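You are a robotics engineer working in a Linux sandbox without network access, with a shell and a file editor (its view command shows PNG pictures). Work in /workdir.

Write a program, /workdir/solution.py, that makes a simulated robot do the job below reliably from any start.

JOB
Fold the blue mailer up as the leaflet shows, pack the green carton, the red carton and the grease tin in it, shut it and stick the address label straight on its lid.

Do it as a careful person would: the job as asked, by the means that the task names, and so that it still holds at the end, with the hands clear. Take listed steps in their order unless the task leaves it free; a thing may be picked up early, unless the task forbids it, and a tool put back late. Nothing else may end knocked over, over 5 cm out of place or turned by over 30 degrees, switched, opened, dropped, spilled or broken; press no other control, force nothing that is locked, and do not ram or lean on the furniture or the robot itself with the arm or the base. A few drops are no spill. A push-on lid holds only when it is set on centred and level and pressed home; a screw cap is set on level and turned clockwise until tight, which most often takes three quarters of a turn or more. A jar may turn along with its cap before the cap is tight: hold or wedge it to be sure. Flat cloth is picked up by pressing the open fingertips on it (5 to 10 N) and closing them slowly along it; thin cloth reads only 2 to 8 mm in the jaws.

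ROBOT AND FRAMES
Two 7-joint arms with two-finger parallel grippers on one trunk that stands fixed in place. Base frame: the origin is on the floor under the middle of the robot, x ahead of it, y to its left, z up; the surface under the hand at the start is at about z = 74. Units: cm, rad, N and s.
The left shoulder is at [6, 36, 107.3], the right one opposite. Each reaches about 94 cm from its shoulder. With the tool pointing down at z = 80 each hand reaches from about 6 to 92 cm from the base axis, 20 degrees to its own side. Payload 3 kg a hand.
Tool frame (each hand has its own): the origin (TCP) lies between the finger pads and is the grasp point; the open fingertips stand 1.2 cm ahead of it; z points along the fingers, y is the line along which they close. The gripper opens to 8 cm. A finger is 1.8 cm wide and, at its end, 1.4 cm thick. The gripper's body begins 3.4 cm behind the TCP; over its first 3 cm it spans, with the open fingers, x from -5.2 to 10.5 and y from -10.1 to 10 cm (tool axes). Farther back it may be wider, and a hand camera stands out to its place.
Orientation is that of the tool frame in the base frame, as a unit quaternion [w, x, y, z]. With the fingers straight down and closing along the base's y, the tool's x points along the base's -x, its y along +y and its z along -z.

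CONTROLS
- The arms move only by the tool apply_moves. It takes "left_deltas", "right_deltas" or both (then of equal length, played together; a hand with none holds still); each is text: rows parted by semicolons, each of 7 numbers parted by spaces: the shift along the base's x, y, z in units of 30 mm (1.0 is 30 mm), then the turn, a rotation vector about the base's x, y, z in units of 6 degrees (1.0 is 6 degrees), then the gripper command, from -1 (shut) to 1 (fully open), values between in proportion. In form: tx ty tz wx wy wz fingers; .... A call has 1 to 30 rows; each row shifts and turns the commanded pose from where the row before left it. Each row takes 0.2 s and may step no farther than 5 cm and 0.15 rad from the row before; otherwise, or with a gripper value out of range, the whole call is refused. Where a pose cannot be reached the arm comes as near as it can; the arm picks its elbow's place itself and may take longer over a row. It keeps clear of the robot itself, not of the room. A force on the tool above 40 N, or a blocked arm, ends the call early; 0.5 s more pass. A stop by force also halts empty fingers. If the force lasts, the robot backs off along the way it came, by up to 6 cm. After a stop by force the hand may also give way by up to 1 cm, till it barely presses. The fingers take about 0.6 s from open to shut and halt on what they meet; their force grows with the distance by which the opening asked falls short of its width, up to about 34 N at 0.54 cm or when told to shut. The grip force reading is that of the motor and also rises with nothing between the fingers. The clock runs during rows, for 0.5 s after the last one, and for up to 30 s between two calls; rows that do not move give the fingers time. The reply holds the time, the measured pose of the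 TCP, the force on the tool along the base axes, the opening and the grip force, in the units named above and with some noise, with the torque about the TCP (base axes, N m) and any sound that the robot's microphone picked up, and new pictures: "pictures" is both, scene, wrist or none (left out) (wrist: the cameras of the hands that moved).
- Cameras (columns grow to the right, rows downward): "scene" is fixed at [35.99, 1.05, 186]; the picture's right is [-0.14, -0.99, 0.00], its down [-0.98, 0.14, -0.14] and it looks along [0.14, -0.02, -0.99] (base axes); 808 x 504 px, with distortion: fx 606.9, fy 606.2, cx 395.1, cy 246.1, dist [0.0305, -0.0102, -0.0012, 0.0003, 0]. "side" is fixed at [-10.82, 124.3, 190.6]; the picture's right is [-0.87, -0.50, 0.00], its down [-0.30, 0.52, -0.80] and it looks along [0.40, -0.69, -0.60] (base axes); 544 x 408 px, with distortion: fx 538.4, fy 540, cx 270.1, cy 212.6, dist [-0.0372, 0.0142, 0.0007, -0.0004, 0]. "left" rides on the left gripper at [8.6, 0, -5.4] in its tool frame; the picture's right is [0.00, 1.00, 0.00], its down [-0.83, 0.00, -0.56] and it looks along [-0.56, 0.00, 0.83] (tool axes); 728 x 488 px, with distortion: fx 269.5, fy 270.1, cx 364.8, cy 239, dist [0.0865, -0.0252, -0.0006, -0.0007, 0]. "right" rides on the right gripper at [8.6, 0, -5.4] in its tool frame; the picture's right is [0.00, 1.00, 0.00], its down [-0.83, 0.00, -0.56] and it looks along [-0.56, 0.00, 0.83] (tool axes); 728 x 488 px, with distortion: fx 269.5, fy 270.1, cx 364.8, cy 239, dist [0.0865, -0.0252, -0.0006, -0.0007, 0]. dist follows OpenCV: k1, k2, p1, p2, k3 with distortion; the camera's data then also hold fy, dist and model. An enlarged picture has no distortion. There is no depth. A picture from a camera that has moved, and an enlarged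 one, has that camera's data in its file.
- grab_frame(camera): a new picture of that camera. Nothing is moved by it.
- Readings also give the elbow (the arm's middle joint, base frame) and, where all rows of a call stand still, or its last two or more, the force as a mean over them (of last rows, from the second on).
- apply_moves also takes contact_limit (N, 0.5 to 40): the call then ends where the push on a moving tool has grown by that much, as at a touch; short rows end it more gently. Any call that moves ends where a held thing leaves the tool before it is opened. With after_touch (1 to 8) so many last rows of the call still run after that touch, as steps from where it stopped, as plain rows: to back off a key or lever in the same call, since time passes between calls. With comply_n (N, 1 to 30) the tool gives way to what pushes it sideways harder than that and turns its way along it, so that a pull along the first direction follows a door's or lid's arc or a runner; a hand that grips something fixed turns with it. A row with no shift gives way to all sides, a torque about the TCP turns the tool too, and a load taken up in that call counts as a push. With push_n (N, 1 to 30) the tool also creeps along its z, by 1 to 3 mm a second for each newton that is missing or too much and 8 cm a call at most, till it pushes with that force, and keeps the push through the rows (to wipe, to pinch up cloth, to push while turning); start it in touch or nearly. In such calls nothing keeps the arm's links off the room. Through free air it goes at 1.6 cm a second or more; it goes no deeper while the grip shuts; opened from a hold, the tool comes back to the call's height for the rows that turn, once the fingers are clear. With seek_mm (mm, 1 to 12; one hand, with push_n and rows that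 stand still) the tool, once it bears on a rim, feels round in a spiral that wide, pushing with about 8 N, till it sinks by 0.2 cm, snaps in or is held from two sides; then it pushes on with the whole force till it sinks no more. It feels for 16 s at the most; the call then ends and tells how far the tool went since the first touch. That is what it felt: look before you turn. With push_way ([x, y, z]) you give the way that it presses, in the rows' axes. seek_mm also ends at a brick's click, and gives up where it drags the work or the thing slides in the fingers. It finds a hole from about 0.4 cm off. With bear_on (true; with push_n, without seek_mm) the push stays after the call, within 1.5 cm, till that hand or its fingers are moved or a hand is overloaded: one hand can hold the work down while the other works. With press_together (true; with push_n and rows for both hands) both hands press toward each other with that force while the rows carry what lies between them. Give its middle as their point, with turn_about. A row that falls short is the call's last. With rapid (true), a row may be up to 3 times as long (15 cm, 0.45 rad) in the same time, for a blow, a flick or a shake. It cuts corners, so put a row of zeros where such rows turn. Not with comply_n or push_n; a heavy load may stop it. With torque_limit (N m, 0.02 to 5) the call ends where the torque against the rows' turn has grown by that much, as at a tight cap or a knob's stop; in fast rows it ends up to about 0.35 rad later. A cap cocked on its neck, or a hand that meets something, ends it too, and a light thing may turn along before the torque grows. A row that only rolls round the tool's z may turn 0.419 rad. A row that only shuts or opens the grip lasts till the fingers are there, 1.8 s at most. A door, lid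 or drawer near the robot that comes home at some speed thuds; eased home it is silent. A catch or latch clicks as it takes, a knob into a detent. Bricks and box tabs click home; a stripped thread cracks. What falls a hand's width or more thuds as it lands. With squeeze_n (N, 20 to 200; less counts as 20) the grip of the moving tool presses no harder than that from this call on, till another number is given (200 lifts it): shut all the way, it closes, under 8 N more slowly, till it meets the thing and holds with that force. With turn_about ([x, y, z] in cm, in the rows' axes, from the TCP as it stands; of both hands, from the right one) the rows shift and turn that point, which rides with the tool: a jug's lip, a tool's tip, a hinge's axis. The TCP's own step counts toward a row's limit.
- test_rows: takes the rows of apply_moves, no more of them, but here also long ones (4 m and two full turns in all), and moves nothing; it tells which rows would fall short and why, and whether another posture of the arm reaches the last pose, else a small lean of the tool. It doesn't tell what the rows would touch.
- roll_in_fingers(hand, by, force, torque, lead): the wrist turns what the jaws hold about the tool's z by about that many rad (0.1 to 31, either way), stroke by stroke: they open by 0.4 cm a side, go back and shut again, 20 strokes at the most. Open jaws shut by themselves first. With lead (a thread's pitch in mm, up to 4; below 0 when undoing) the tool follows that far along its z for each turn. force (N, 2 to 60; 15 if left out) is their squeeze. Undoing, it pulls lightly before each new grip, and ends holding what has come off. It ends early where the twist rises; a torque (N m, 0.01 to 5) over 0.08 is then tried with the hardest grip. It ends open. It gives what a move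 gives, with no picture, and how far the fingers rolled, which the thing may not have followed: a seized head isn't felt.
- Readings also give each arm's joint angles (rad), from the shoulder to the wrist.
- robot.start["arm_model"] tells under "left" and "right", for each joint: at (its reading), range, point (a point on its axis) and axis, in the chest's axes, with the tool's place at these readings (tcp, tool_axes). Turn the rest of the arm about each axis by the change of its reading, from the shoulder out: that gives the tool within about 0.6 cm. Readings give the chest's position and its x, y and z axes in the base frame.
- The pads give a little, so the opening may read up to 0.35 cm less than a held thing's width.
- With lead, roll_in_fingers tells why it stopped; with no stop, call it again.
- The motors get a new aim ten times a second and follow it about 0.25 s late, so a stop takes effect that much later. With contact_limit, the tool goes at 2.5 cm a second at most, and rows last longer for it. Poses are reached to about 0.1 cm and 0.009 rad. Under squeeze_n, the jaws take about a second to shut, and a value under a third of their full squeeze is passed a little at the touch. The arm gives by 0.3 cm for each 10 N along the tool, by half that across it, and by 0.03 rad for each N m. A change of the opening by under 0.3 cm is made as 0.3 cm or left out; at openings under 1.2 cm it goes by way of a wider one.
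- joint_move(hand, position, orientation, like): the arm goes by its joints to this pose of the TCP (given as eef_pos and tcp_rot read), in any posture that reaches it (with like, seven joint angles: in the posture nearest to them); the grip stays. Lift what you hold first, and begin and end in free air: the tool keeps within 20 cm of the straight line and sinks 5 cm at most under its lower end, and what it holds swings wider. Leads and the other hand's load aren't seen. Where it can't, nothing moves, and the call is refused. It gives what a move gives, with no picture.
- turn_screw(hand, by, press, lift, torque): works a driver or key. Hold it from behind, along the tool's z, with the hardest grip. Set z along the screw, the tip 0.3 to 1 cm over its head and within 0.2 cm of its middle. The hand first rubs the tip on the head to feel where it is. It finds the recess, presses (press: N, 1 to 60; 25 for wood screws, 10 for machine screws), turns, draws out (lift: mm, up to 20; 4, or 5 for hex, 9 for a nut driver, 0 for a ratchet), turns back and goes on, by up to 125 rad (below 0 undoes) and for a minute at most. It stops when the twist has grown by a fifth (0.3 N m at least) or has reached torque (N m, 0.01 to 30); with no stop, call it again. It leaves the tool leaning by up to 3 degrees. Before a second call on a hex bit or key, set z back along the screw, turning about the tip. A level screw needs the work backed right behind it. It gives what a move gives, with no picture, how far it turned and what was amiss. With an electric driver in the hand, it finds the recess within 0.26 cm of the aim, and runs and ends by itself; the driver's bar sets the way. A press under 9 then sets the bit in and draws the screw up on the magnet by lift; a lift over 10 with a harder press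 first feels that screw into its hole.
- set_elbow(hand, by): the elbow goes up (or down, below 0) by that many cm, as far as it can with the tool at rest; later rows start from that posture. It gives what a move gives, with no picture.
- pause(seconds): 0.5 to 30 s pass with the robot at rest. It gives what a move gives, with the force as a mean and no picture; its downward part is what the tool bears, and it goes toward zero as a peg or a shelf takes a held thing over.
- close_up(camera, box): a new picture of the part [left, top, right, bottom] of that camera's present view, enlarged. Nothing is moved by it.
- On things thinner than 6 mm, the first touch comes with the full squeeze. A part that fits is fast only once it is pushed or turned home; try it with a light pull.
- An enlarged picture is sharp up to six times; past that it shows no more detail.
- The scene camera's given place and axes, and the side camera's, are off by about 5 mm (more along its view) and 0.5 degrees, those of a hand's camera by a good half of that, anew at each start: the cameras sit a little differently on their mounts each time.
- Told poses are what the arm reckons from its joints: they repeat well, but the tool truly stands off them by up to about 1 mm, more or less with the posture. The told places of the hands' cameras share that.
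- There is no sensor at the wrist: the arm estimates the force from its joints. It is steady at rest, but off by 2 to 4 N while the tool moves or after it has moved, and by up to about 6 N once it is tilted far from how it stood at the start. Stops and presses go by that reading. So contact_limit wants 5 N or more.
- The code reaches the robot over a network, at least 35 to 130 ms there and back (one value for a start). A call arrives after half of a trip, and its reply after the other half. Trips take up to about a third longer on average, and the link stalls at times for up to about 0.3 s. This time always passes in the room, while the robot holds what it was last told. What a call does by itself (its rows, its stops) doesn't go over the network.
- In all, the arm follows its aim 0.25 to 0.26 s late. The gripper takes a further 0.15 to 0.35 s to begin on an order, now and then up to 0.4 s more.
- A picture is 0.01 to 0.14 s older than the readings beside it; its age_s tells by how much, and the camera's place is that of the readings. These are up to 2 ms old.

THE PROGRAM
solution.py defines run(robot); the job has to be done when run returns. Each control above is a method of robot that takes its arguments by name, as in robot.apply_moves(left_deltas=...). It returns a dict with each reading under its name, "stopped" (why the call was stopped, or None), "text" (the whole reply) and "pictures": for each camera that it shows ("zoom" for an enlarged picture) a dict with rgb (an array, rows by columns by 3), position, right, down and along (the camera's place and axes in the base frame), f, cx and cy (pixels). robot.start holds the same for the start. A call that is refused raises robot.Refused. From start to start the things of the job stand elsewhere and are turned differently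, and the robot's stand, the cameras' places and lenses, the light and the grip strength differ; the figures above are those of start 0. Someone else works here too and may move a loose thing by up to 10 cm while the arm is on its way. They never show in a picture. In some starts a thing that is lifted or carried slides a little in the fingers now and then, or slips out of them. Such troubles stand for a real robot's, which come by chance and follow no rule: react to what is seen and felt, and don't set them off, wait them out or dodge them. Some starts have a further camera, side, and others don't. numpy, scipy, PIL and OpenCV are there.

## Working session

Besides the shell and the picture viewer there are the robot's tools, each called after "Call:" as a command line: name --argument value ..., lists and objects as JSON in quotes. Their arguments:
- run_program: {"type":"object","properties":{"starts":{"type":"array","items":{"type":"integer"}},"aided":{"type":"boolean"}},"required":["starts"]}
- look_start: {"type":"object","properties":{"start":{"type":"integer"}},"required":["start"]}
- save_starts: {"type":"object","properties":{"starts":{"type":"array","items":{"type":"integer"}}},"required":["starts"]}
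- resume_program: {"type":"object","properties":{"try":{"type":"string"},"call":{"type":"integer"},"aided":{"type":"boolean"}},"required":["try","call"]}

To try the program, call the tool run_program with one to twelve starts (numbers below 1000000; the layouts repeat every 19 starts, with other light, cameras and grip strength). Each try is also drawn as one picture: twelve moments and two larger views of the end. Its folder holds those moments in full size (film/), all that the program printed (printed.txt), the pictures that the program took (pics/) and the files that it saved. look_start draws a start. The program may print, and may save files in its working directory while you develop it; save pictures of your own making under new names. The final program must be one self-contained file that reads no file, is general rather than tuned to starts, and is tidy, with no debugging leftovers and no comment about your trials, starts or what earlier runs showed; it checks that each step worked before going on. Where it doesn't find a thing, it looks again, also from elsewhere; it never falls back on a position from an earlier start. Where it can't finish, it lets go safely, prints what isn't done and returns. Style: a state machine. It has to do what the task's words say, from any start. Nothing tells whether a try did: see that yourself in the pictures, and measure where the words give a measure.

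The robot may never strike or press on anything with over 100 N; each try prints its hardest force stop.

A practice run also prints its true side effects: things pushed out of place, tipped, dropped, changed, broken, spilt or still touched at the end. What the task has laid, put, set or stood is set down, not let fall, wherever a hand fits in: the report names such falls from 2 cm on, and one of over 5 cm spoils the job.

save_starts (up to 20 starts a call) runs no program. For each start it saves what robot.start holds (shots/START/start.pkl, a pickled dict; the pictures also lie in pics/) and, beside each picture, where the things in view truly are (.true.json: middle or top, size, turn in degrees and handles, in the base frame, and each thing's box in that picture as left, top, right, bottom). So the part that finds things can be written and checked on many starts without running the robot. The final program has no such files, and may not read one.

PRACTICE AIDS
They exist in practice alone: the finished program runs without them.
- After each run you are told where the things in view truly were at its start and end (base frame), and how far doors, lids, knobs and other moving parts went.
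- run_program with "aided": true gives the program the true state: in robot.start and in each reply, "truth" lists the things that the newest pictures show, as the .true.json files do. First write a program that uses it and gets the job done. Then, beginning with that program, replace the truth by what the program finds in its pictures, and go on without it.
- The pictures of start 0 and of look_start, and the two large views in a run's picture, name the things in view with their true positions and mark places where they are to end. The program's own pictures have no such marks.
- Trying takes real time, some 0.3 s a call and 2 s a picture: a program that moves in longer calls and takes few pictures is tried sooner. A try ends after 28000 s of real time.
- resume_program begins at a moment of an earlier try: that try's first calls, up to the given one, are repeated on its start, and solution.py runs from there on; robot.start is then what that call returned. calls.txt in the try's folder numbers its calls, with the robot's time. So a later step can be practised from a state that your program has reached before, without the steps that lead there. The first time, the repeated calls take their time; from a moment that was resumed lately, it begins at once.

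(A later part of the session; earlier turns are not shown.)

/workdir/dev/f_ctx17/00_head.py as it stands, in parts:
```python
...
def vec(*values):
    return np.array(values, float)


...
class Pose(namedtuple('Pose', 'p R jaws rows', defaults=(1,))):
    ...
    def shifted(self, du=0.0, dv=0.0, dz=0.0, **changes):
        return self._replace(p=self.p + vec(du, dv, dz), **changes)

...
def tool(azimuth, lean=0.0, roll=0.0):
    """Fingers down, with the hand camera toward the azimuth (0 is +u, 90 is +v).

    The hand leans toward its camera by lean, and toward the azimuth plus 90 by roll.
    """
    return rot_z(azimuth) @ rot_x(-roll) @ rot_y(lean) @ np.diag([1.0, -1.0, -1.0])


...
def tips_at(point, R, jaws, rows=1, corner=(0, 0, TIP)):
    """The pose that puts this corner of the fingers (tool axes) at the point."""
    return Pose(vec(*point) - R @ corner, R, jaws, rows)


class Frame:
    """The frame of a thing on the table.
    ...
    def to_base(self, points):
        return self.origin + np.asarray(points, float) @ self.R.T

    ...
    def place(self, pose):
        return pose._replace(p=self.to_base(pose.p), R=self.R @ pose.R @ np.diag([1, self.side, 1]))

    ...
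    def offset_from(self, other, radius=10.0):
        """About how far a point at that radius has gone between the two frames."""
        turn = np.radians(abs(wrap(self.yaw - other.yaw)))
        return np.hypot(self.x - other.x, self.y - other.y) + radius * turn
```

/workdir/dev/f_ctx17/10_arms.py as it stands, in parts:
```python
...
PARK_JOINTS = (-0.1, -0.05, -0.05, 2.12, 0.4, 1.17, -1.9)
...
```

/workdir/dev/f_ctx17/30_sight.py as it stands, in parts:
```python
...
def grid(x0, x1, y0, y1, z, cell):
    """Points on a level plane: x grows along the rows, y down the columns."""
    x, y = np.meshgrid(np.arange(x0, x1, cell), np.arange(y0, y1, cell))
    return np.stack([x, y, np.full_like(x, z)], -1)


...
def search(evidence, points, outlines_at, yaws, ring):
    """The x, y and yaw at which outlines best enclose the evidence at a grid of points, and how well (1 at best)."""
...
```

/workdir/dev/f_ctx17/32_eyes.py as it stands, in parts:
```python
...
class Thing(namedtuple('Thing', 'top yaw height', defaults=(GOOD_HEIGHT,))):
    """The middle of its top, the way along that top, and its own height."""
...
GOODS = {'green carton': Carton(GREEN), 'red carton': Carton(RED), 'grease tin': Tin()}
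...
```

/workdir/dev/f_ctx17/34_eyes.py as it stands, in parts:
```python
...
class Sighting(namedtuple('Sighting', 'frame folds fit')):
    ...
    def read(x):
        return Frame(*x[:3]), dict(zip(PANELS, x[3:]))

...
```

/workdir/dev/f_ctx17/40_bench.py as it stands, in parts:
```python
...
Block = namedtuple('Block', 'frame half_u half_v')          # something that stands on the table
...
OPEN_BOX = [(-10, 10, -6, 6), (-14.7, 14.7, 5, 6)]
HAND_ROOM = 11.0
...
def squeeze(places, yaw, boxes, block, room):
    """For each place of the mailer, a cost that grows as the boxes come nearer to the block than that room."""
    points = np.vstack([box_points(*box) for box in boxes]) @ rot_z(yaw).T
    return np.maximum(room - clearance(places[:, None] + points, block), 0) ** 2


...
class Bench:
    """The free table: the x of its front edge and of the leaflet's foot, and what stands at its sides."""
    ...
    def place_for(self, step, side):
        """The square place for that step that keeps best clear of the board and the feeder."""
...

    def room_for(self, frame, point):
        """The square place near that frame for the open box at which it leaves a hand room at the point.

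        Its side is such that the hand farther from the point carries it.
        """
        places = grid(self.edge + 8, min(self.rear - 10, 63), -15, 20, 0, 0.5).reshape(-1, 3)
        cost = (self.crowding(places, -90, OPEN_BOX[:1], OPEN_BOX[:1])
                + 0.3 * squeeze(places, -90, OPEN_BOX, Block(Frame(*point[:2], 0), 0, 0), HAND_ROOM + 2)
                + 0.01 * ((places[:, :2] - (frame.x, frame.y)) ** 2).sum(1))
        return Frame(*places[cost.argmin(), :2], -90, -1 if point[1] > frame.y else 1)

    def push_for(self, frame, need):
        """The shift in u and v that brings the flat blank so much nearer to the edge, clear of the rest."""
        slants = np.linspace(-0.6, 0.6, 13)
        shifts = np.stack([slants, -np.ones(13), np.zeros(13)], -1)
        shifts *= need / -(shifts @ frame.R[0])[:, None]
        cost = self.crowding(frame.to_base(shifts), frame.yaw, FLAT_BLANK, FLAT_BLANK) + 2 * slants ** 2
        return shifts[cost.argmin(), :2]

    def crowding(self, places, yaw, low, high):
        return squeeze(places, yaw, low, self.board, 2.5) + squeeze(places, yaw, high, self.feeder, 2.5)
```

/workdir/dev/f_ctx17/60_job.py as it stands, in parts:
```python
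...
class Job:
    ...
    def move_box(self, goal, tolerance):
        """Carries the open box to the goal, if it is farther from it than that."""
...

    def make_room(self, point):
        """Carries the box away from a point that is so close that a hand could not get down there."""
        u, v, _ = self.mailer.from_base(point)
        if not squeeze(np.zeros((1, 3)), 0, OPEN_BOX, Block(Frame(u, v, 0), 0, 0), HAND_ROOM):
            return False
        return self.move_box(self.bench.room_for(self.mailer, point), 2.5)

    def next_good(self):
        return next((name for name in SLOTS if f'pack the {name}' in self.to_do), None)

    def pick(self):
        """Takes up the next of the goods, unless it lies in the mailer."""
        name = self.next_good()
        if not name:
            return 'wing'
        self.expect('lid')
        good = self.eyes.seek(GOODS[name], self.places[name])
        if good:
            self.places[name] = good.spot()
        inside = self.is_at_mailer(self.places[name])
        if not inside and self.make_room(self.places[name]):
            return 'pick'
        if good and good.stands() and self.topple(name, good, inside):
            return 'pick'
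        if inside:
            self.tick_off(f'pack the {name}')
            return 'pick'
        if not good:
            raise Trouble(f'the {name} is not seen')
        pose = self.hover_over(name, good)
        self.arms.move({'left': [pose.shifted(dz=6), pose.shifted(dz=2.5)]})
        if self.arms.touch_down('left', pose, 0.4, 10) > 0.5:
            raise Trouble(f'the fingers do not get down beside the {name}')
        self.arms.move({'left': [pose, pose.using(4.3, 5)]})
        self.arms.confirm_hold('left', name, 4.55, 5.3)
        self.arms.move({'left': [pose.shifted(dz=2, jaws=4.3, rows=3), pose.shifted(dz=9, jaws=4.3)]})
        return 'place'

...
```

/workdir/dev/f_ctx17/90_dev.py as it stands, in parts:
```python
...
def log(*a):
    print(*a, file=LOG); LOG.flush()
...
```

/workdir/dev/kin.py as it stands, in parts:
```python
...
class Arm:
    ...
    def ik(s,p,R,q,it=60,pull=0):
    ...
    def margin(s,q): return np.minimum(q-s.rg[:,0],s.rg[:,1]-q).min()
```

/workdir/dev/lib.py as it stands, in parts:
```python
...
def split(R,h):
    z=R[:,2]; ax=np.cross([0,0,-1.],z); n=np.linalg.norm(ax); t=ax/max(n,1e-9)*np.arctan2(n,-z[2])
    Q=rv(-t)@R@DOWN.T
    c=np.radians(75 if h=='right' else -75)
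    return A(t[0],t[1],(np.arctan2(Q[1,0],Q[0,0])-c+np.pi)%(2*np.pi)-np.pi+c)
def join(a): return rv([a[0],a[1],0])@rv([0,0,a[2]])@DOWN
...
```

```bash
cd /workdir; sed -n 1,60p dev/kin.py; cat dev/res.py; cat dev/ed.py
```

```text
import pickle
_S=pickle.load(open('/workdir/shots/0/start.pkl','rb'))
def rod(a,t):
    K=np.array([[0,-a[2],a[1]],[a[2],0,-a[0]],[-a[1],a[0],0]]); return np.eye(3)+np.sin(t)*K+(1-np.cos(t))*K@K
class Arm:
    def __init__(s,h,S=_S):
        m=S['arm_model'][h]; s.at=np.array(m['at']); s.rg=np.array(m['range']); c=np.array(S['chest position'])
        s.pt=np.array(m['point'])+c; s.ax=np.array(m['axis']); s.ax/=np.linalg.norm(s.ax,axis=1)[:,None]; s.tcp=np.array(m['tcp'])+c; s.R=np.array(m['tool_axes']).T
    def fk(s,q):
        R=np.eye(3); t=np.zeros(3); P=[];Z=[]
        for i in range(7):
            P.append(R@s.pt[i]+t); Z.append(R@s.ax[i])
            Q=rod(s.ax[i],q[i]-s.at[i]); t=t+R@(s.pt[i]-Q@s.pt[i]); R=R@Q
        return R@s.tcp+t,R@s.R,np.array(P),np.array(Z)
    def ik(s,p,R,q,it=60,pull=0):
        q=np.array(q,float); q0=q.copy(); lo,hi=s.rg[:,0]+.05,s.rg[:,1]-.05
        for k in range(it):
            a,Q,P,Z=s.fk(q); e=np.r_[(p-a)/30,Rot.from_matrix(R@Q.T).as_rotvec()]
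            if np.abs(e).max()<1e-3: return q
            J=np.vstack([np.cross(Z,a-P).T/30,Z.T])
            d=np.linalg.solve(J.T@J+2e-3*np.eye(7),J.T@e); n=q+d; sat=(n<lo)|(n>hi)
            if sat.any(): J=J*~sat; d=np.linalg.solve(J.T@J+2e-3*np.eye(7),J.T@e)
            q=np.clip(q+d*min(1,.5/max(1e-9,np.abs(d).max())),lo,hi)
        return None
    def margin(s,q): return np.minimum(q-s.rg[:,0],s.rg[:,1]-q).min()
# usage: res.py RUN CALL [custom.py] [STOP=state] : builds a dev solution that resumes the job
import sys, json, subprocess, re
run, call = sys.argv[1], int(sys.argv[2])
custom = next((a for a in sys.argv[3:] if a.endswith('.py')), None)
stop = next((a[5:] for a in sys.argv[3:] if a.startswith('STOP=')), None)
first = next((a[6:] for a in sys.argv[3:] if a.startswith('STATE=')), None)
L = open(f'/workdir/{run}/log.txt').read().split('\n')
cal = next(l for l in L if l.startswith('CAL'))[4:]
i = cal.index('} [') + 1
st = [json.loads(l[6:]) for l in L if l.startswith('STATE')]
st = [s for s in st if s['call'] <= call][-1]
code = f'''
_CAMS, _B, _S = json.loads({cal[:i]!r}), json.loads({cal[i:]!r}), json.loads({json.dumps(st)!r})
STOP = {stop!r}
def _survey(self):
    e = self.eyes
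    for n, c in _CAMS.items(): e.cameras[n].cast, e.cameras[n].mount = c[0], vec(*c[1:])
    e.overhead = e.view('scene'); e.table = grid(_B[0] - 4, _B[1], -62, 66, 0, 0.25)
    self.bench = Bench(_B[0], _B[1], Frame(*_B[2]), Thing(vec(*_B[3]), _B[4]))
    self.mailer = Frame(*_S['mailer'])
    for k in 'folds hoped to_do side squeezes lean interrupted'.split(): setattr(self, k, _S[k])
    self.arms.clicks = _S.get('clicks', 0)
    self.places = {{k: vec(*v) for k, v in _S['places'].items()}}
    self.arms.held = {{k: Hold(*v) for k, v in _S['held'].items()}}
    for h in HANDS:
        if self.arms.opening(h) < .4: self.arms.aim[h] = self.arms.aim[h].using(0)
        elif h in self.arms.held: self.arms.aim[h] = self.arms.aim[h].using(4.3)
    log('CAL', json.dumps(_CAMS), json.dumps(_B))
    if 'custom' in globals():
        r = custom(self)
        if not r: raise Halt
        return r
    return {first or st['state']!r}
Job.survey = _survey
_init = Arms.__init__
def _i(self, robot):
    robot.start.update(robot.pause(seconds=0.5)); _init(self, robot)
Arms.__init__ = _i
def snap(job, name, cams=('scene', 'left', 'right'), r=16):
    from PIL import Image
    for c in cams:
        v = job.eyes.close_view(job.mailer.to_base((0, 0, 5)), r) if c == 'scene' else job.eyes.view(c) if c != 'side' else View(job.arms.call('grab_frame', camera='side')['pictures']['side'], Camera())
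        Image.fromarray(v.rgb.astype('uint8')).save(f'{{name}}_{{c}}.png')
'''
if custom: code += open(custom).read()
open('/workdir/dev/f/92_res.py', 'w').write(code)
subprocess.run(['/workdir/dev/mk.sh', '90_dev.py', '91_truth.py', '92_res.py'])
print(st['state'], st['call'], st['mailer'])
def sub(f,a,b,n=1):
    if '/' not in f:
        import glob; f=glob.glob('/workdir/dev/f/'+f+'*')[0]
    s=open(f).read(); assert s.count(a)>=1,(f,a); assert n==0 or s.count(a)==1,('many',f,a); open(f,'w').write(s.replace(a,b))
```

View /workdir/runs/126_start23/film.png

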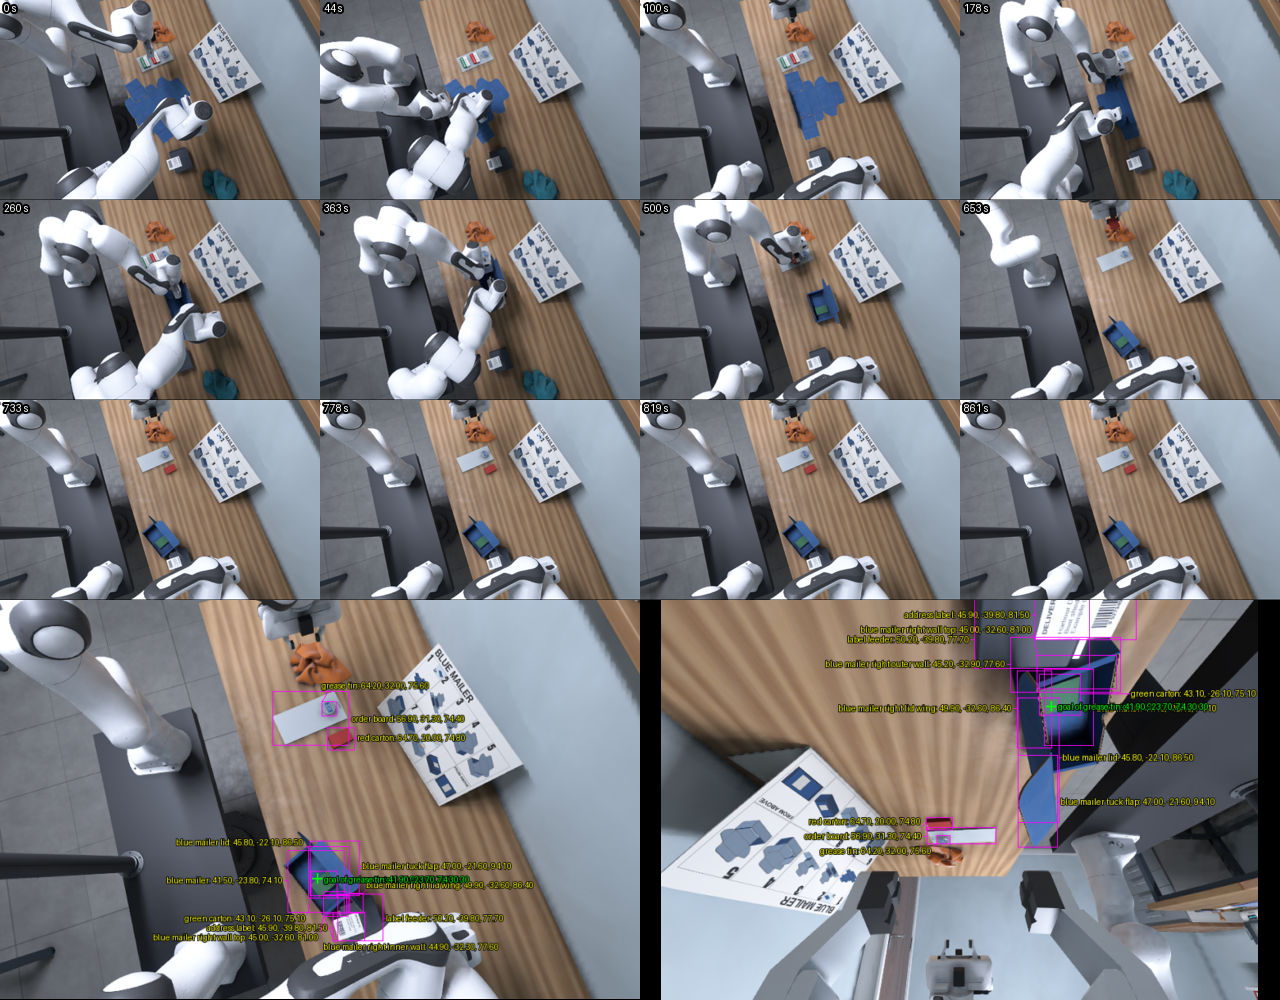

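```bash
cd /workdir; grep -v '^STATE\|^CAL' runs/126_start23/log.txt | sed -n '/^#329/,$p' | grep 'LOOK\|TROUBLE\|FIND\|==\|stopped\|leant' | cut -c1-200 | head -24
cat > dev/k10.py <<'E'
import numpy as np
from scipy.spatial.transform import Rotation as Rot
src=''.join(open('/workdir/dev/f/'+f).read() for f in ['00_head.py','10_arms.py'])
exec(src); exec(open('/workdir/dev/kin.py').read())
A=Arm('left')
for y in (0,-8,-14,-18,-22,-26):
    row=[]
    for x in (48,52,56,60,63):
        F=Frame(x,y,-90,-1); ok=[]
        for u in (2.9,-2.9):
          q=np.array(PARK_JOINTS); m=9
          low=tips_at((-u,-.3,2.6),tool(-90),4.3)
          for p in (low.shifted(30,-7,12),low.shifted(22+u,-7,7.4),low.shifted(16+u,-1.5,7.4),low.shifted(dz=7.4),low):
            P=F.place(p); q=A.ik(P.p,P.R,q,200) if q is not None else None
          ok.append('--' if q is None else '%.2f/%.2f'%(A.margin(q),q[3]))
        row.append(','.join(ok))
    print(y,row)
print(A.rg)
E
python3 dev/k10.py
```

```text
      LOOK stand_back:1395<topple:1730<pick:1699 [43.33, -6.47, -84.86] d=0.50 s=0.58 ERR=0.11 lid=11(8) | tuck=-37
== pick call 340
      FIND red carton 3 (array([61.35,  8.42, 75.66]), -0.5, 1.5) ([61.4, 8.4, 74.8], 180.0, 180)
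      FIND red carton 2 (array([61.49,  8.48, 75.39]), -0.4, 1.5) ([61.4, 8.4, 74.8], 180.0, 180)
      FIND red carton 2 (array([61.4 ,  8.48, 75.59]), -0.4, 1.5) ([61.4, 8.4, 74.8], 180.0, 180)
#350 t=634 pick:1707 | l e0.07 F0,1,1 o6.17 el25,19  the left forearm leant on something, up to 6 N hardest press of base, trunk or arm so far: 42 N
== place call 353
      LOOK approach:1402<approach:2148<place:1764 [44.21, -20.02, -37.19] d=21.90 s=0.07 ERR=10.10 | tuck=-54
TROUBLE the mailer is not seen clearly
== recover call 357
      LOOK stand_back:1395<recover:1959 [43.9, -23.38, -49.59] d=23.08 s=0.04 ERR=5.69 lid=8(8) | tuck=-54
TROUBLE the mailer is not seen clearly
== recover call 374
      LOOK stand_back:1395<recover:1959 [44.97, -23.32, -45.38] d=23.82 s=0.05 ERR=7.49 lid=8(8) | tuck=-54
TROUBLE the mailer is not seen clearly
== recover call 387
      LOOK stand_back:1395<recover:1959 [41.44, -23.91, -67.93] d=20.50 s=0.40 ERR=0.18 lid=12(8) | tuck=-54
TROUBLE the mailer is not seen clearly
== recover call 400
      LOOK stand_back:1395<recover:1959 [42.86, -6.41, -85.35] d=0.57 s=0.00 ERR=20.47 lid=99(8) | tuck=-54
TROUBLE the red carton has slipped out of the left hand
== recover call 410
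      LOOK stand_back:1395<recover:1959 [43.48, -18.72, 21.35] d=30.79 s=0.12 ERR=21.08 lid=68(8) | tuck=-54
TROUBLE the mailer is not seen clearly
0 ['0.92/2.12,0.83/2.20', '1.05/1.99,0.91/2.13', '0.99/1.86,1.04/2.00', '0.94/1.72,1.02/1.87', '0.89/1.61,0.97/1.76']
-8 ['0.95/1.87,0.98/2.06', '0.92/1.75,1.02/1.93', '0.86/1.62,0.95/1.80', '0.80/1.47,0.90/1.66', '0.74/1.33,0.85/1.54']
-14 ['0.88/1.66,0.96/1.87', '0.80/1.53,0.91/1.74', '0.73/1.38,0.85/1.61', '0.66/1.20,0.79/1.46', '0.57/1.01,0.73/1.32']
-18 ['0.79/1.50,0.92/1.73', '0.71/1.36,0.84/1.60', '0.63/1.18,0.77/1.46', '0.52/0.93,0.70/1.29', '--,0.63/1.12']
-22 ['0.66/1.29,0.83/1.58', '0.60/1.13,0.75/1.44', '0.48/0.88,0.68/1.28', '--,0.59/1.07', '--,0.47/0.83']
-26 ['0.54/1.04,0.73/1.40', '0.42/0.76,0.65/1.24', '--,0.56/1.03', '--,0.38/0.66', '--,--']
[[-2.86234  2.86234]
 [-1.72788  1.72788]
 [-2.86234  2.86234]
 [ 0.10472  3.03687]
 [-2.86234  2.86234]
 [-0.57596  3.12414]
 [-3.64774  2.07694]]
```

```bash
cd /workdir; cat > /tmp/e.py <<'E'
exec(open('/workdir/dev/ed.py').read())
s=open('/workdir/dev/f/40_bench.py').read()
a=s.index('    def room_for'); b=s.index('    def push_for')
new='''    def room_for(self, point):
        """The place for packing, or the nearest one to it that leaves the left hand room at the point."""
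        home, spot = self.place_for('packing', 1), Block(Frame(*point[:2], 0), 0, 0)
        if not squeeze(home.origin[None], -90, OPEN_BOX, spot, HAND_ROOM):
            return home
        places = grid(home.x - 2, max(home.x, 62), -15, 20, 0, 0.5).reshape(-1, 3)
        cost = (self.crowding(places, -90, OPEN_BOX[:1], OPEN_BOX[:1])
                + 0.3 * squeeze(places, -90, OPEN_BOX, spot, HAND_ROOM + 2)
                + 0.01 * ((places[:, :2] - (home.x, home.y)) ** 2).sum(1))
        x, y, _ = places[cost.argmin()]
        return Frame(x, y, -90, -1 if point[1] > y else 1)      # the hand farther from the point carries it

'''
open('/workdir/dev/f/40_bench.py','w').write(s[:a]+new+s[b:])
s=open('/workdir/dev/f/60_job.py').read()
a=s.index('    def make_room'); b=s.index('    def next_good')
s=s[:a]+s[b:]
s=s.replace("if not inside and self.make_room(self.places[name]):","if not inside and self.move_box(self.bench.room_for(self.places[name]), 2.5):")
open('/workdir/dev/f/60_job.py','w').write(s)
E
python3 /tmp/e.py; grep -n "def grid" -A6 dev/f/30_sight.py
cat > dev/t26.py <<'E'
import glob,json,re
src=''.join(open(f).read() for f in sorted(glob.glob('/workdir/dev/f/[0-5]*.py')))
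exec(src)
seen={}
for f in sorted(glob.glob('/workdir/runs/1*/log.txt')):
    L=open(f).read()
    m=re.search(r'^layout (\d+)',L,re.M); c=re.search(r'^CAL (.*)',L,re.M)
    g={n:re.search(r'FIND %s 3 \(array\(\[([^\]]*)\]'%n,L) for n in GOODS}
    if not(m and c and all(g.values())) or int(m.group(1)) in seen: continue
    cal=c.group(1); B=json.loads(cal[cal.index('} [')+1:])
    b=Bench(B[0],B[1],Frame(*B[2]),Thing(vec(*B[3]),B[4])); h=b.place_for('packing',1)
    seen[int(m.group(1))]=1
    out=[]
    for n,v in g.items():
        r=b.room_for(vec(*map(float,v.group(1).split(',')))); out.append(round(r.offset_from(h),1))
    r=[b.room_for(h.to_base((-u,v,1))) for u,v in ((10.8,0),(15,-1),(20,-6))]
    print(m.group(1),'rear',b.rear,(h.x,h.y),out,[(float(q.x),float(q.y)) for q in r])
E
python3 dev/t26.py | sed 's/np.float64//g'
```

```text
91:def grid(x0, x1, y0, y1, z, cell):
92-    """Points on a level plane: x grows along the rows, y down the columns."""
93-    x, y = np.meshgrid(np.arange(x0, x1, cell), np.arange(y0, y1, cell))
94-    return np.stack([x, y, np.full_like(x, z)], -1)
95-
96-
97-def around(point, radius, cell=CELL):
10 rear 90.0 ((56.9999999999999), (0.0)) [(0.0), (0.0), (0.0)] [(61.9999999999999, -12.0), (60.9999999999999, -7.5), (56.9999999999999, -3.0)]
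13 rear 95.0 ((56.9999999999999), (-0.5)) [(0.0), (0.0), (0.0)] [(61.9999999999999, -12.5), (60.9999999999999, -8.0), (56.9999999999999, -3.5)]
14 rear 89.0 ((57.0), (0.0)) [(0.0), (0.0), (0.0)] [(61.5, -10.5), (61.0, -7.5), (57.0, -3.0)]
15 rear 90.0 ((56.9999999999999), (-0.5)) [(0.0), (0.0), (0.0)] [(61.9999999999999, -12.5), (60.9999999999999, -8.0), (56.9999999999999, -3.5)]
0 rear 80.5 ((57.0), (0.0)) [(0.0), (0.0), (0.0)] [(61.5, -12.0), (61.0, -7.5), (57.0, -3.0)]
2 rear 92.0 ((56.9999999999999), (-2.0)) [(0.0), (0.0), (0.0)] [(61.9999999999999, -14.0), (60.9999999999999, -9.5), (56.9999999999999, -5.0)]
3 rear 78.5 ((57.0), (0.0)) [(0.0), (0.0), (0.0)] [(61.5, -12.0), (61.0, -7.5), (57.0, -3.0)]
6 rear 98.0 ((56.999999999999886), (0.0)) [(0.0), (0.0), (0.0)] [(54.999999999999886, -13.0), (59.999999999999886, -6.0), (56.999999999999886, -3.0)]
7 rear 86.0 ((57.0), (0.0)) [(0.0), (0.0), (0.0)] [(61.0, -9.5), (61.0, -7.5), (57.0, -3.0)]
16 rear 89.5 ((57.0), (0.0)) [(0.0), (0.0), (0.0)] [(61.5, -12.0), (61.0, -7.5), (57.0, -3.0)]
17 rear 90.0 ((57.0), (0.0)) [(0.0), (0.0), (0.0)] [(61.5, -10.0), (61.0, -7.5), (57.0, -3.0)]
18 rear 93.0 ((56.9999999999999), (-1.5)) [(0.0), (0.0), (0.0)] [(61.9999999999999, -13.5), (60.9999999999999, -9.0), (56.9999999999999, -4.5)]
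1 rear 76.0 ((56.0), (0.0)) [(0.0), (0.0), (0.0)] [(61.0, -12.0), (60.0, -7.5), (56.0, -3.0)]
11 rear 78.5 ((57.0), (0.0)) [(0.0), (0.0), (0.0)] [(61.5, -12.0), (61.0, -7.5), (57.0, -3.0)]
5 rear 81.0 ((57.0), (0.0)) [(20.0), (0.0), (0.0)] [(61.5, -12.0), (61.0, -7.5), (57.0, -3.0)]
9 rear 81.5 ((57.0), (0.0)) [(0.0), (0.0), (0.0)] [(61.5, -12.0), (61.0, -7.5), (57.0, -3.0)]
12 rear 92.5 ((56.7999999999999), (-3.0)) [(0.0), (0.0), (0.0)] [(61.7999999999999, -15.0), (60.7999999999999, -10.5), (56.7999999999999, -6.0)]
8 rear 92.5 ((56.9999999999999), (0.0)) [(0.0), (8.1), (12.1)] [(61.4999999999999, -11.0), (60.9999999999999, -7.5), (56.9999999999999, -3.0)]
```

```bash
cd /workdir; sed -i "s/print(m.group(1),'rear'/print(f[14:28],[v.group(1) for v in g.values()] if max(out) else '',m.group(1),'rear'/" dev/t26.py; python3 dev/t26.py | sed 's/np.float64//g' | grep "\['" | cut -c1-200
```

```text
120_start43/lo ['58.  , -2.54, 76.43', '59.52, 41.2 , 76.39', '67.  , 40.25, 76.4 '] 5 rear 81.0 ((57.0), (0.0)) [(20.0), (0.0), (0.0)] [(61.5, -12.0), (61.0, -7.5), (57.0, -3.0)]
125_start27/lo ['58.82, 38.36, 76.44', '50.12, 14.45, 75.74', '49.76,  9.17, 76.2 '] 8 rear 92.5 ((56.9999999999999), (0.0)) [(0.0), (8.1), (12.1)] [(61.4999999999999, -11.0), (60.9999999999999, -7.5)
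```

```bash
cd /workdir; cat dev/f/20_card.py dev/f/30_sight.py
```

```text
# ---------------------------------------------------------------- the mailer's blank

CARD = 0.3
HALF_DEPTH = 5.66       # from the floor's middle to the front and back creases
WALL = 6.9              # the front wall's height
RIDGE = 23.53           # the tuck flap's crease on the blank
RIM = 7.05              # the height of the shut lid
LABEL_U = 2.0           # where the leaflet shows the label on the lid
END = {1: 'right', -1: 'left'}

Panel = namedtuple('Panel', 'parent hinge outward outline')


def blank_panels():
    """Each panel: what it hangs on, a point of its crease, its way out from there, its flat outline."""
    def both(half):
        return np.array(half + [(-u, v) for u, v in reversed(half)])

    panels = {
        'floor': Panel(None, (0, 5.66), (0, -1), both([(9.83, -5.66), (9.83, 5.66)])),
        'front': Panel('floor', (0, -5.66), (0, -1), both([(9.58, -5.66), (9.58, -12.56)])),
        'back': Panel('floor', (0, 5.66), (0, 1), both([(9.58, 5.66), (9.58, 12.6)])),
        'lid': Panel('back', (0, 12.59), (0, 1), both([(8.8, 12.59), (8.8, 23.58)])),
        'tuck': Panel('lid', (0, RIDGE), (0, 1), both([(8.26, RIDGE), (8.26, 27.7), (7.6, 29.2), (6.1, 29.88)]))}
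    ear = [(9.48, 12.38), (12.3, 12.2), (14.8, 10.8), (14.8, 6.35), (14.35, 5.96), (9.48, 5.96)]
    wing = [(8.7, 12.83), (9.7, 12.95), (10.7, 13.35), (11.8, 14.05), (12.9, 15.1), (14.72, 17.5),
            (14.72, 20.8), (8.7, 22.93)]
    for sign, end in END.items():
        for name, parent, outline in (
                ('outer', 'floor', [(9.83, -5.8), (16.85, -5.8), (16.85, 5.8), (9.83, 5.8)]),
                ('top', end + ' outer', [(16.73, -5.42), (17.41, -5.4), (17.41, 5.4), (16.73, 5.42)]),
                ('inner', end + ' top', [(17.41, -5.4), (24.16, -5.1), (24.16, 5.1), (17.41, 5.4)]),
                ('front ear', 'front', [(u, -v) for u, v in ear]),
                ('back ear', 'back', ear),
                ('wing', 'lid', wing)):
            panels[f'{end} {name}'] = Panel(parent, (sign * outline[0][0], 0), (sign, 0),
                                            np.array(outline) * (sign, 1))
    return panels


PANELS = blank_panels()


def placement(name, folds):
    """The turn and shift that take a panel from the flat blank into the mailer's frame."""
    panel = PANELS[name]
    R, t = placement(panel.parent, folds) if panel.parent else (np.eye(3), np.zeros(3))
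    hinge = vec(*panel.hinge, CARD / 2)
    Q = rot(vec(panel.outward[1], -panel.outward[0], 0) * folds.get(name, 0.0))
    return R @ Q, t + R @ (hinge - Q @ hinge)


def on_panel(name, folds, u, v, depth=0.0):
    """Where a point of the flat blank is once folded; depth 0 is the face that ends up outside."""
    R, t = placement(name, folds)
    return R @ vec(u, v, depth) + t


def finger_points(jaws, fingers):
    """The fingers' edges in the tool frame, from the tips back."""
    z = np.arange(TIP, -2.6, -0.1)
    half_width = np.interp(-z, [-TIP, -0.93, 0.67, 2.57], [0.55, 0.87, 0.87, 1.0])
    thickness = np.interp(-z, [0.67, 2.57], [FINGER, 2.8])
    return np.array([[sx * half_width[i], sy * (jaws / 2 + outer * thickness[i]), z[i]]
                     for i in range(len(z)) for sy in fingers for sx in (-1, 1) for outer in (0, 1)])


def touching(name, folds, R, jaws, along, lever, rows=2, gap=0.0, fingers=(1,)):
    """The pose at which the fingers bear on a panel's outer face.

    The fingertip's nearest corner is lever from the crease, and its middle at along on the crease.
    """
    panel = PANELS[name]
    out = vec(*panel.outward, 0)
    crease = np.abs(np.cross(out, rise(1)))
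    hinge = vec(*panel.hinge, 0) @ out
    Q, t = placement(name, folds)
    points = finger_points(jaws, fingers) @ R.T @ Q
    tip = points[:4 * len(fingers)]
    p = out * (hinge + lever - (tip @ out).min()) + crease * (along - (tip @ crease).mean())
    points = points + p
    span = panel.outline @ crease[:2]
    over = ((points @ out <= (panel.outline @ out[:2]).max())
            & (points @ crease >= span.min()) & (points @ crease <= span.max()))
    return Pose(Q @ (p - rise(points[over, 2].max() + gap)) + t, R, jaws, rows)


# ---------------------------------------------------------------- pictures

CELL = 0.25         # of the plans in which small things are sought


def ramp(values, low, high):
    return np.clip((values - low) / (high - low), 0, 1)


# For each colour: how much a pixel has of it (1 surely, 0 surely not, between for greys), told from
# its blue tint, its green tint and its lightness; and the channel mix that drops across its edges.
Colour = namedtuple('Colour', 'share mix')
BLUE = Colour(lambda blue, green, light: ramp(blue - 2 * np.maximum(green - 0.2, 0), -0.4, 0.7), (-1, 0, 1))
GREEN = Colour(lambda blue, green, light: ramp(green, 0.05, 0.35) * ramp(blue - 1.2 * green, 0.6, 0.3), (-1, 1, 0))
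RED = Colour(lambda blue, green, light: ramp(-green, 0.08, 0.3), (1, -1, 0))
WHITE = Colour(lambda blue, green, light: ramp(light, -0.5, 0.1) * ramp(np.abs(blue), 0.4, 0.2), (0, 0, 1))
GREY = Colour(lambda blue, green, light: ramp(light, -1.0, -0.5) * ramp(np.abs(blue), 0.35, 0.2)
              * ramp(np.abs(green), 0.15, 0.08), (0, 0, 1))
WOOD = Colour(lambda blue, green, light: ramp(-blue, 0.15, 0.3) * ramp(np.abs(green), 0.25, 0.15), (1, 0, -1))


class Camera:
    """What is learnt about a camera: its colour cast, and its mount's error (a shift and a turn in its axes)."""

    def __init__(self):
        self.cast, self.mount = 0.0, np.zeros(6)

    def balance(self, views):
        """Sets the cast so that the table's wood gets its usual tint."""
        blue = np.concatenate([view.raw_tints[0][::4, ::4].ravel() for view in views])
        self.cast = float(np.median(blue[(blue > -0.9) & (blue < -0.2)])) + 0.45


class View:
    """A picture with its camera."""

    def __init__(self, picture, camera):
        self.camera, self.rgb = camera, picture['rgb'].astype(np.float32)
        self.told_position = vec(*picture['position'])
        self.told_axes = np.array([picture['right'], picture['down'], picture['along']], float)
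        self.focal = vec(picture['f'], picture.get('fy', picture['f']))
        self.centre = vec(picture['cx'], picture['cy'])
        self.dist = vec(*picture['dist']) if picture.get('dist') is not None else np.zeros(5)
        self.size = vec(*self.rgb.shape[1::-1])
        self.shares = {}

    @property
    def position(self):
        return self.told_position + self.camera.mount[:3] @ self.told_axes

    def project(self, points):
        """Pixels of points in the base frame; far outside the picture for those behind the camera."""
        seen = (np.asarray(points, float) - self.position) @ (rot(self.camera.mount[3:]) @ self.told_axes).T
        flat = seen[..., :2] / np.maximum(seen[..., 2:], 1e-3)
        x, y = flat[..., 0], flat[..., 1]
        k1, k2, p1, p2, k3 = self.dist
        r2 = x * x + y * y
        gain = 1 + r2 * (k1 + r2 * (k2 + r2 * k3))
        bent = np.stack([x * gain + 2 * p1 * x * y + p2 * (r2 + 2 * x * x),
                         y * gain + p1 * (r2 + 2 * y * y) + 2 * p2 * x * y], -1)
        return np.where(r2[..., None] < 2.9, self.centre + self.focal * bent, -1e4)

    def shows(self, pixels, margin=0):
        return ((pixels >= margin) & (pixels <= self.size - 1 - margin)).all(-1)

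    @cached_property
    def raw_tints(self):
        red, green, blue = cv2.split(np.log(cv2.GaussianBlur(self.rgb, (0, 0), 0.6) + 8))
        return blue - red, green - (red + blue) / 2, green - np.percentile(green[::8, ::8], 60)

    @property
    def tints(self):
        blue, green, light = self.raw_tints
        return blue - self.camera.cast, green, light

    def share(self, colour):
        if colour not in self.shares:
            self.shares[colour] = colour.share(*self.tints).astype(np.float32)
        return self.shares[colour]

    def plan(self, colour, points):
        """The colour's share at a grid of points; NaN where they are out of the picture."""
        pixels = self.project(points)
        return np.where(self.shows(pixels), sample(self.share(colour), pixels), np.nan)


def sample(image, pixels):
    return cv2.remap(image, pixels.astype(np.float32), None, cv2.INTER_LINEAR, borderMode=cv2.BORDER_REPLICATE)


def grid(x0, x1, y0, y1, z, cell):
    """Points on a level plane: x grows along the rows, y down the columns."""
    x, y = np.meshgrid(np.arange(x0, x1, cell), np.arange(y0, y1, cell))
    return np.stack([x, y, np.full_like(x, z)], -1)


def around(point, radius, cell=CELL):
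    x, y, z = point
    return grid(x - radius, x + radius, y - radius, y + radius, z, cell)


def cast(points, eye, z):
    """The x and y at which points fall on a level plane when seen from the eye."""
    return eye[:2] + (points - eye)[:, :2] * (z - eye[2]) / (points - eye)[:, 2:]


# ---------------------------------------------------------------- fitting shapes to pictures

def unit(vectors):
    return vectors / np.linalg.norm(vectors, axis=-1, keepdims=True)


class Shape:
    """The flat convex plates of a thing that have one colour, with samples along their edges.

    A placing of it is each plate's turn and shift into the base frame. Plates of no thickness
    show their upper face only. creases gives a plate's parent and a point and a way of their hinge.
    """

    def __init__(self, colour, outlines, thickness=0.0, creases=(), spacing=0.5):
        self.colour, self.thickness = colour, thickness
        self.borders = np.tile(vec(0, 0, -1), (len(outlines), max(map(len, outlines)), 1))
        rows = []
        for index, outline in enumerate(outlines):
            if cv2.contourArea(np.float32(outline), True) < 0:
                outline = outline[::-1]
            for edge, (start, end) in enumerate(zip(outline, np.roll(outline, -1, 0))):
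                way, count = unit(end - start), max(int(np.linalg.norm(end - start) / spacing), 1)
                self.borders[index, edge] = way[1], -way[0], way[0] * start[1] - way[1] * start[0]
                rows += [(*(start + (end - start) * (i + 0.5) / count), *way, index, index, 0) for i in range(count)]
        rows = np.array(rows)
        self.rim = [rows[rows[:, 4] == index, :2] for index in range(len(outlines))]
        if creases:                                             # on a blank, edges between plates are not cut
            beyond = rows[:, :2] + 0.1 * rows[:, [3, 2]] * (1, -1)
            rows = rows[~self.within(beyond[None]).any(0)]
        hinges = [(*(point + along * way), *way, index, parent, side)
                  for index, parent, point, way, half in creases
                  for along in np.arange(0.3 - half, half, spacing) for side in (1, -1)]
        rows = np.vstack([rows] + hinges)
        self.points = np.c_[rows[:, :2], np.full(len(rows), thickness / 2)]
        self.ways = np.c_[rows[:, 2:4], np.zeros(len(rows))]
        self.plate, self.parent, self.side = rows[:, 4:].astype(int).T

    def within(self, spots):
        return (spots @ self.borders[..., :2].transpose(0, 2, 1) + self.borders[:, None, :, 2] <= 0).all(-1)

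    def first_hit(self, placing, eye, points):
        """The plate that the ray to each point meets first, or -1."""
        R, t = placing
        start = (eye - t)[:, None] @ R - rise(self.thickness / 2)
        ways = (points - eye) @ R
        share = -start[..., 2] / (ways[..., 2] + 1e-9)
        hit = self.within(start[..., :2] + share[..., None] * ways[..., :2]) & (share > 0)
        if not self.thickness:
            hit &= start[..., 2] > 0
        return np.where(hit.any(0), np.where(hit, share, np.inf).argmin(0), -1)

    def edges(self, placing, view):
        """The samples at which the colour must end in this view: plate, place on it, pixel, way out, cm a pixel."""
        R, t = (part[self.plate] for part in placing)
        middle, way = np.einsum('nij,nj->ni', R, self.points) + t, np.einsum('nij,nj->ni', R, self.ways)
        toward = view.position - middle
        cell = np.linalg.norm(toward, axis=1) / view.focal[0]
        toward, cut = unit(toward), self.side == 0
        face = np.sign((toward * R[..., 2]).sum(1))
        out = unit(np.cross(way, toward)) * np.where(cut, face, self.side)[:, None]
        points = middle + self.thickness * np.where(cut[:, None], R[..., 2] * face[:, None] / 2, 0.6 * out)
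        margin = (self.thickness * np.where(cut, 0.5, 0.9) + 2 * cell)[:, None]
        outer, inner, shallow, deep = (self.first_hit(placing, view.position, points + shift * out) for shift in (
            margin, -margin, -0.9 * self.thickness, -margin - 3 * cell[:, None]))
        in_sight = ((inner == self.plate) | (inner == self.parent)) & (cut | ((shallow == inner) & (deep == inner)))
        bare_core = cut & (self.thickness * (np.cross(way, R[..., 2]) * toward).sum(1) > 1.2 * cell)
        pixels = view.project(points)
        used = in_sight & ((outer < 0) | bare_core) & view.shows(pixels, 4)
        along = unit(view.project(points[used] + 0.05 * way[used]) - pixels[used] + 1e-9)
        normals = along[:, ::-1] * (1, -1)
        step = ((view.project(points[used] + 0.05 * out[used]) - pixels[used]) * normals).sum(1)
        return (self.plate[used], np.einsum('nji,nj->ni', R[used], (points - t)[used]), pixels[used],
                normals * np.sign(step)[:, None], 0.05 / np.maximum(np.abs(step), 1e-3))

    def outlines(self, placing, eye):
        """The rims, in the base frame, of the plates that can be seen from there."""
        return [np.c_[rim, np.full(len(rim), self.thickness / 2)] @ R.T + t
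                for rim, R, t in zip(self.rim, *placing) if self.thickness or (eye - t) @ R[:, 2] > 0]


def find_edges(view, colour, pixels, normals, reach):
    """Along each normal, within reach pixels: how far off the colour ends, and how clearly (0 to 1)."""
    step = np.maximum(reach / 16, 1)
    offsets = np.arange(-19, 20) * step[:, None]
    lines = pixels[:, None] + offsets[..., None] * normals[:, None]
    aside = (normals[:, ::-1] * (1, -1))[:, None]
    share, level = (sum(sample(image, lines + shift * aside) for shift in (-2, -1, 0, 1, 2)) / 5
                    for image in (view.share(colour), view.rgb ** 2))
    inside, outside = (share[:, 1:-5] + share[:, 2:-4]) / 2, (share[:, 4:-2] + share[:, 5:-1]) / 2
    distance = np.abs(offsets[:, 3:-3]) / reach[:, None]
    drop = (inside - outside) * (inside > 0.7) * (distance <= 1) * view.shows(lines[:, 3:-3], 2)
    rows, best = np.arange(len(pixels)), (drop * (1 - 0.5 * distance)).argmax(1)
    near = best[:, None] + np.arange(1, 5)
    fall = np.maximum(-np.diff(level @ colour.mix, axis=1)[rows[:, None], near], 0) ** 2 + 1e-6
    return ((fall * (near - 18.5)).sum(1) / fall.sum(1)) * step, ramp(drop[rows, best], 0.2, 0.7)


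class Fit(namedtuple('Fit', 'x found sought clearest')):
    """The fitted values; how many edge samples were found of those sought, and how many in the best view."""

    def merit(self):
        return self.found - 0.25 * self.sought


def fit(shape, place, x, spread, views, reaches):
    """Adjusts the values x, which place turns into a placing, till the shape's edges lie on those in the views."""
    x = prior = vec(*x)
    spread = vec(*spread)
    for reach in reaches:
        placing = place(x)
        seen = [(view, *shape.edges(placing, view)) for view in views]
        seen = [part for part in seen if len(part[1])]
        if not seen:
            return Fit(x, 0, 0, 0)

        def across(values):
            R, t = place(values)
            return np.concatenate([
                (view.project(np.einsum('nij,nj->ni', R[plate], points) + t[plate]) * normals).sum(1)
                for view, plate, points, _, normals, _ in seen])

        gaps, clear = np.hstack([find_edges(view, shape.colour, pixels, normals, np.maximum(reach / cell, 3))
                                 for view, _, _, pixels, normals, cell in seen])
        cell = np.concatenate([part[5] for part in seen])
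        noise = np.hypot(0.4, 0.1 / cell)
        slopes = (np.stack([across(x + 0.01 * step) for step in np.eye(len(x))], 1) - across(x)[:, None]) / 0.01
        change = np.zeros(len(x))
        for scale in (1, 0.6, 0.4, 0.3, 0.3):
            miss = (gaps - slopes @ change) / np.maximum(scale * reach / cell, 1.3 * noise)
            weights = clear / (1 + miss ** 2) ** 2 / (8 * noise ** 2)
            change = np.linalg.solve(slopes.T * weights @ slopes + np.diag(spread ** -2),
                                     slopes.T * weights @ gaps + (prior - x) / spread ** 2)
        x = x + change
    place(x)
    found = (clear > 0.2) & (np.abs(gaps - slopes @ change) < 1.5 * noise)
    by_view = np.split(found, np.cumsum([len(part[1]) for part in seen]))
    return Fit(x, found.sum(), len(found), max(map(np.sum, by_view)))


def silhouette(rims, shape):
    """A mask of the outlines, which are given in pixels."""
    mask = np.zeros(shape, np.uint8)
    for rim in rims:
        cv2.fillPoly(mask, [np.round(rim * 16).astype(np.int32)], 1, shift=4)
    return mask


def search(evidence, points, outlines_at, yaws, ring):
    """The x, y and yaw at which outlines best enclose the evidence at a grid of points, and how well (1 at best)."""
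    cell, best = points[0, 1, 0] - points[0, 0, 0], (-np.inf,)
    for yaw in yaws:
        rims = outlines_at(yaw)
        half = int((np.abs(np.vstack(rims)).max() + ring) / cell) + 2
        inside = silhouette([rim / cell + half for rim in rims], (2 * half + 1,) * 2)
        around = cv2.dilate(inside, np.ones((2 * int(ring / cell) + 1,) * 2, np.uint8)) - inside
        scores = cv2.filter2D(np.float32(evidence), -1, inside / inside.sum() - 1.5 * around / around.sum(),
                              borderType=cv2.BORDER_REPLICATE)
        best = max(best, (scores.max(), *points.reshape(-1, 3)[scores.argmax(), :2], yaw))
    return best[1:], best[0]


def cover(shape, placing, views, least=0.6):
    """How much more than that least share of its colour the shape's silhouette covers, in about square cm."""
    total = 0.0
    for view in views:
        rims = [view.project(rim) for rim in shape.outlines(placing, view.position)]
        share = view.share(shape.colour)
        mask = silhouette([rim for rim in rims if rim.min() > -4e3], share.shape)
        cell = np.linalg.norm(placing[1][0] - view.position) / view.focal[0]
        total += (cv2.mean(share, mask)[0] - least) * cv2.countNonZero(mask) * cell ** 2
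    return total
```

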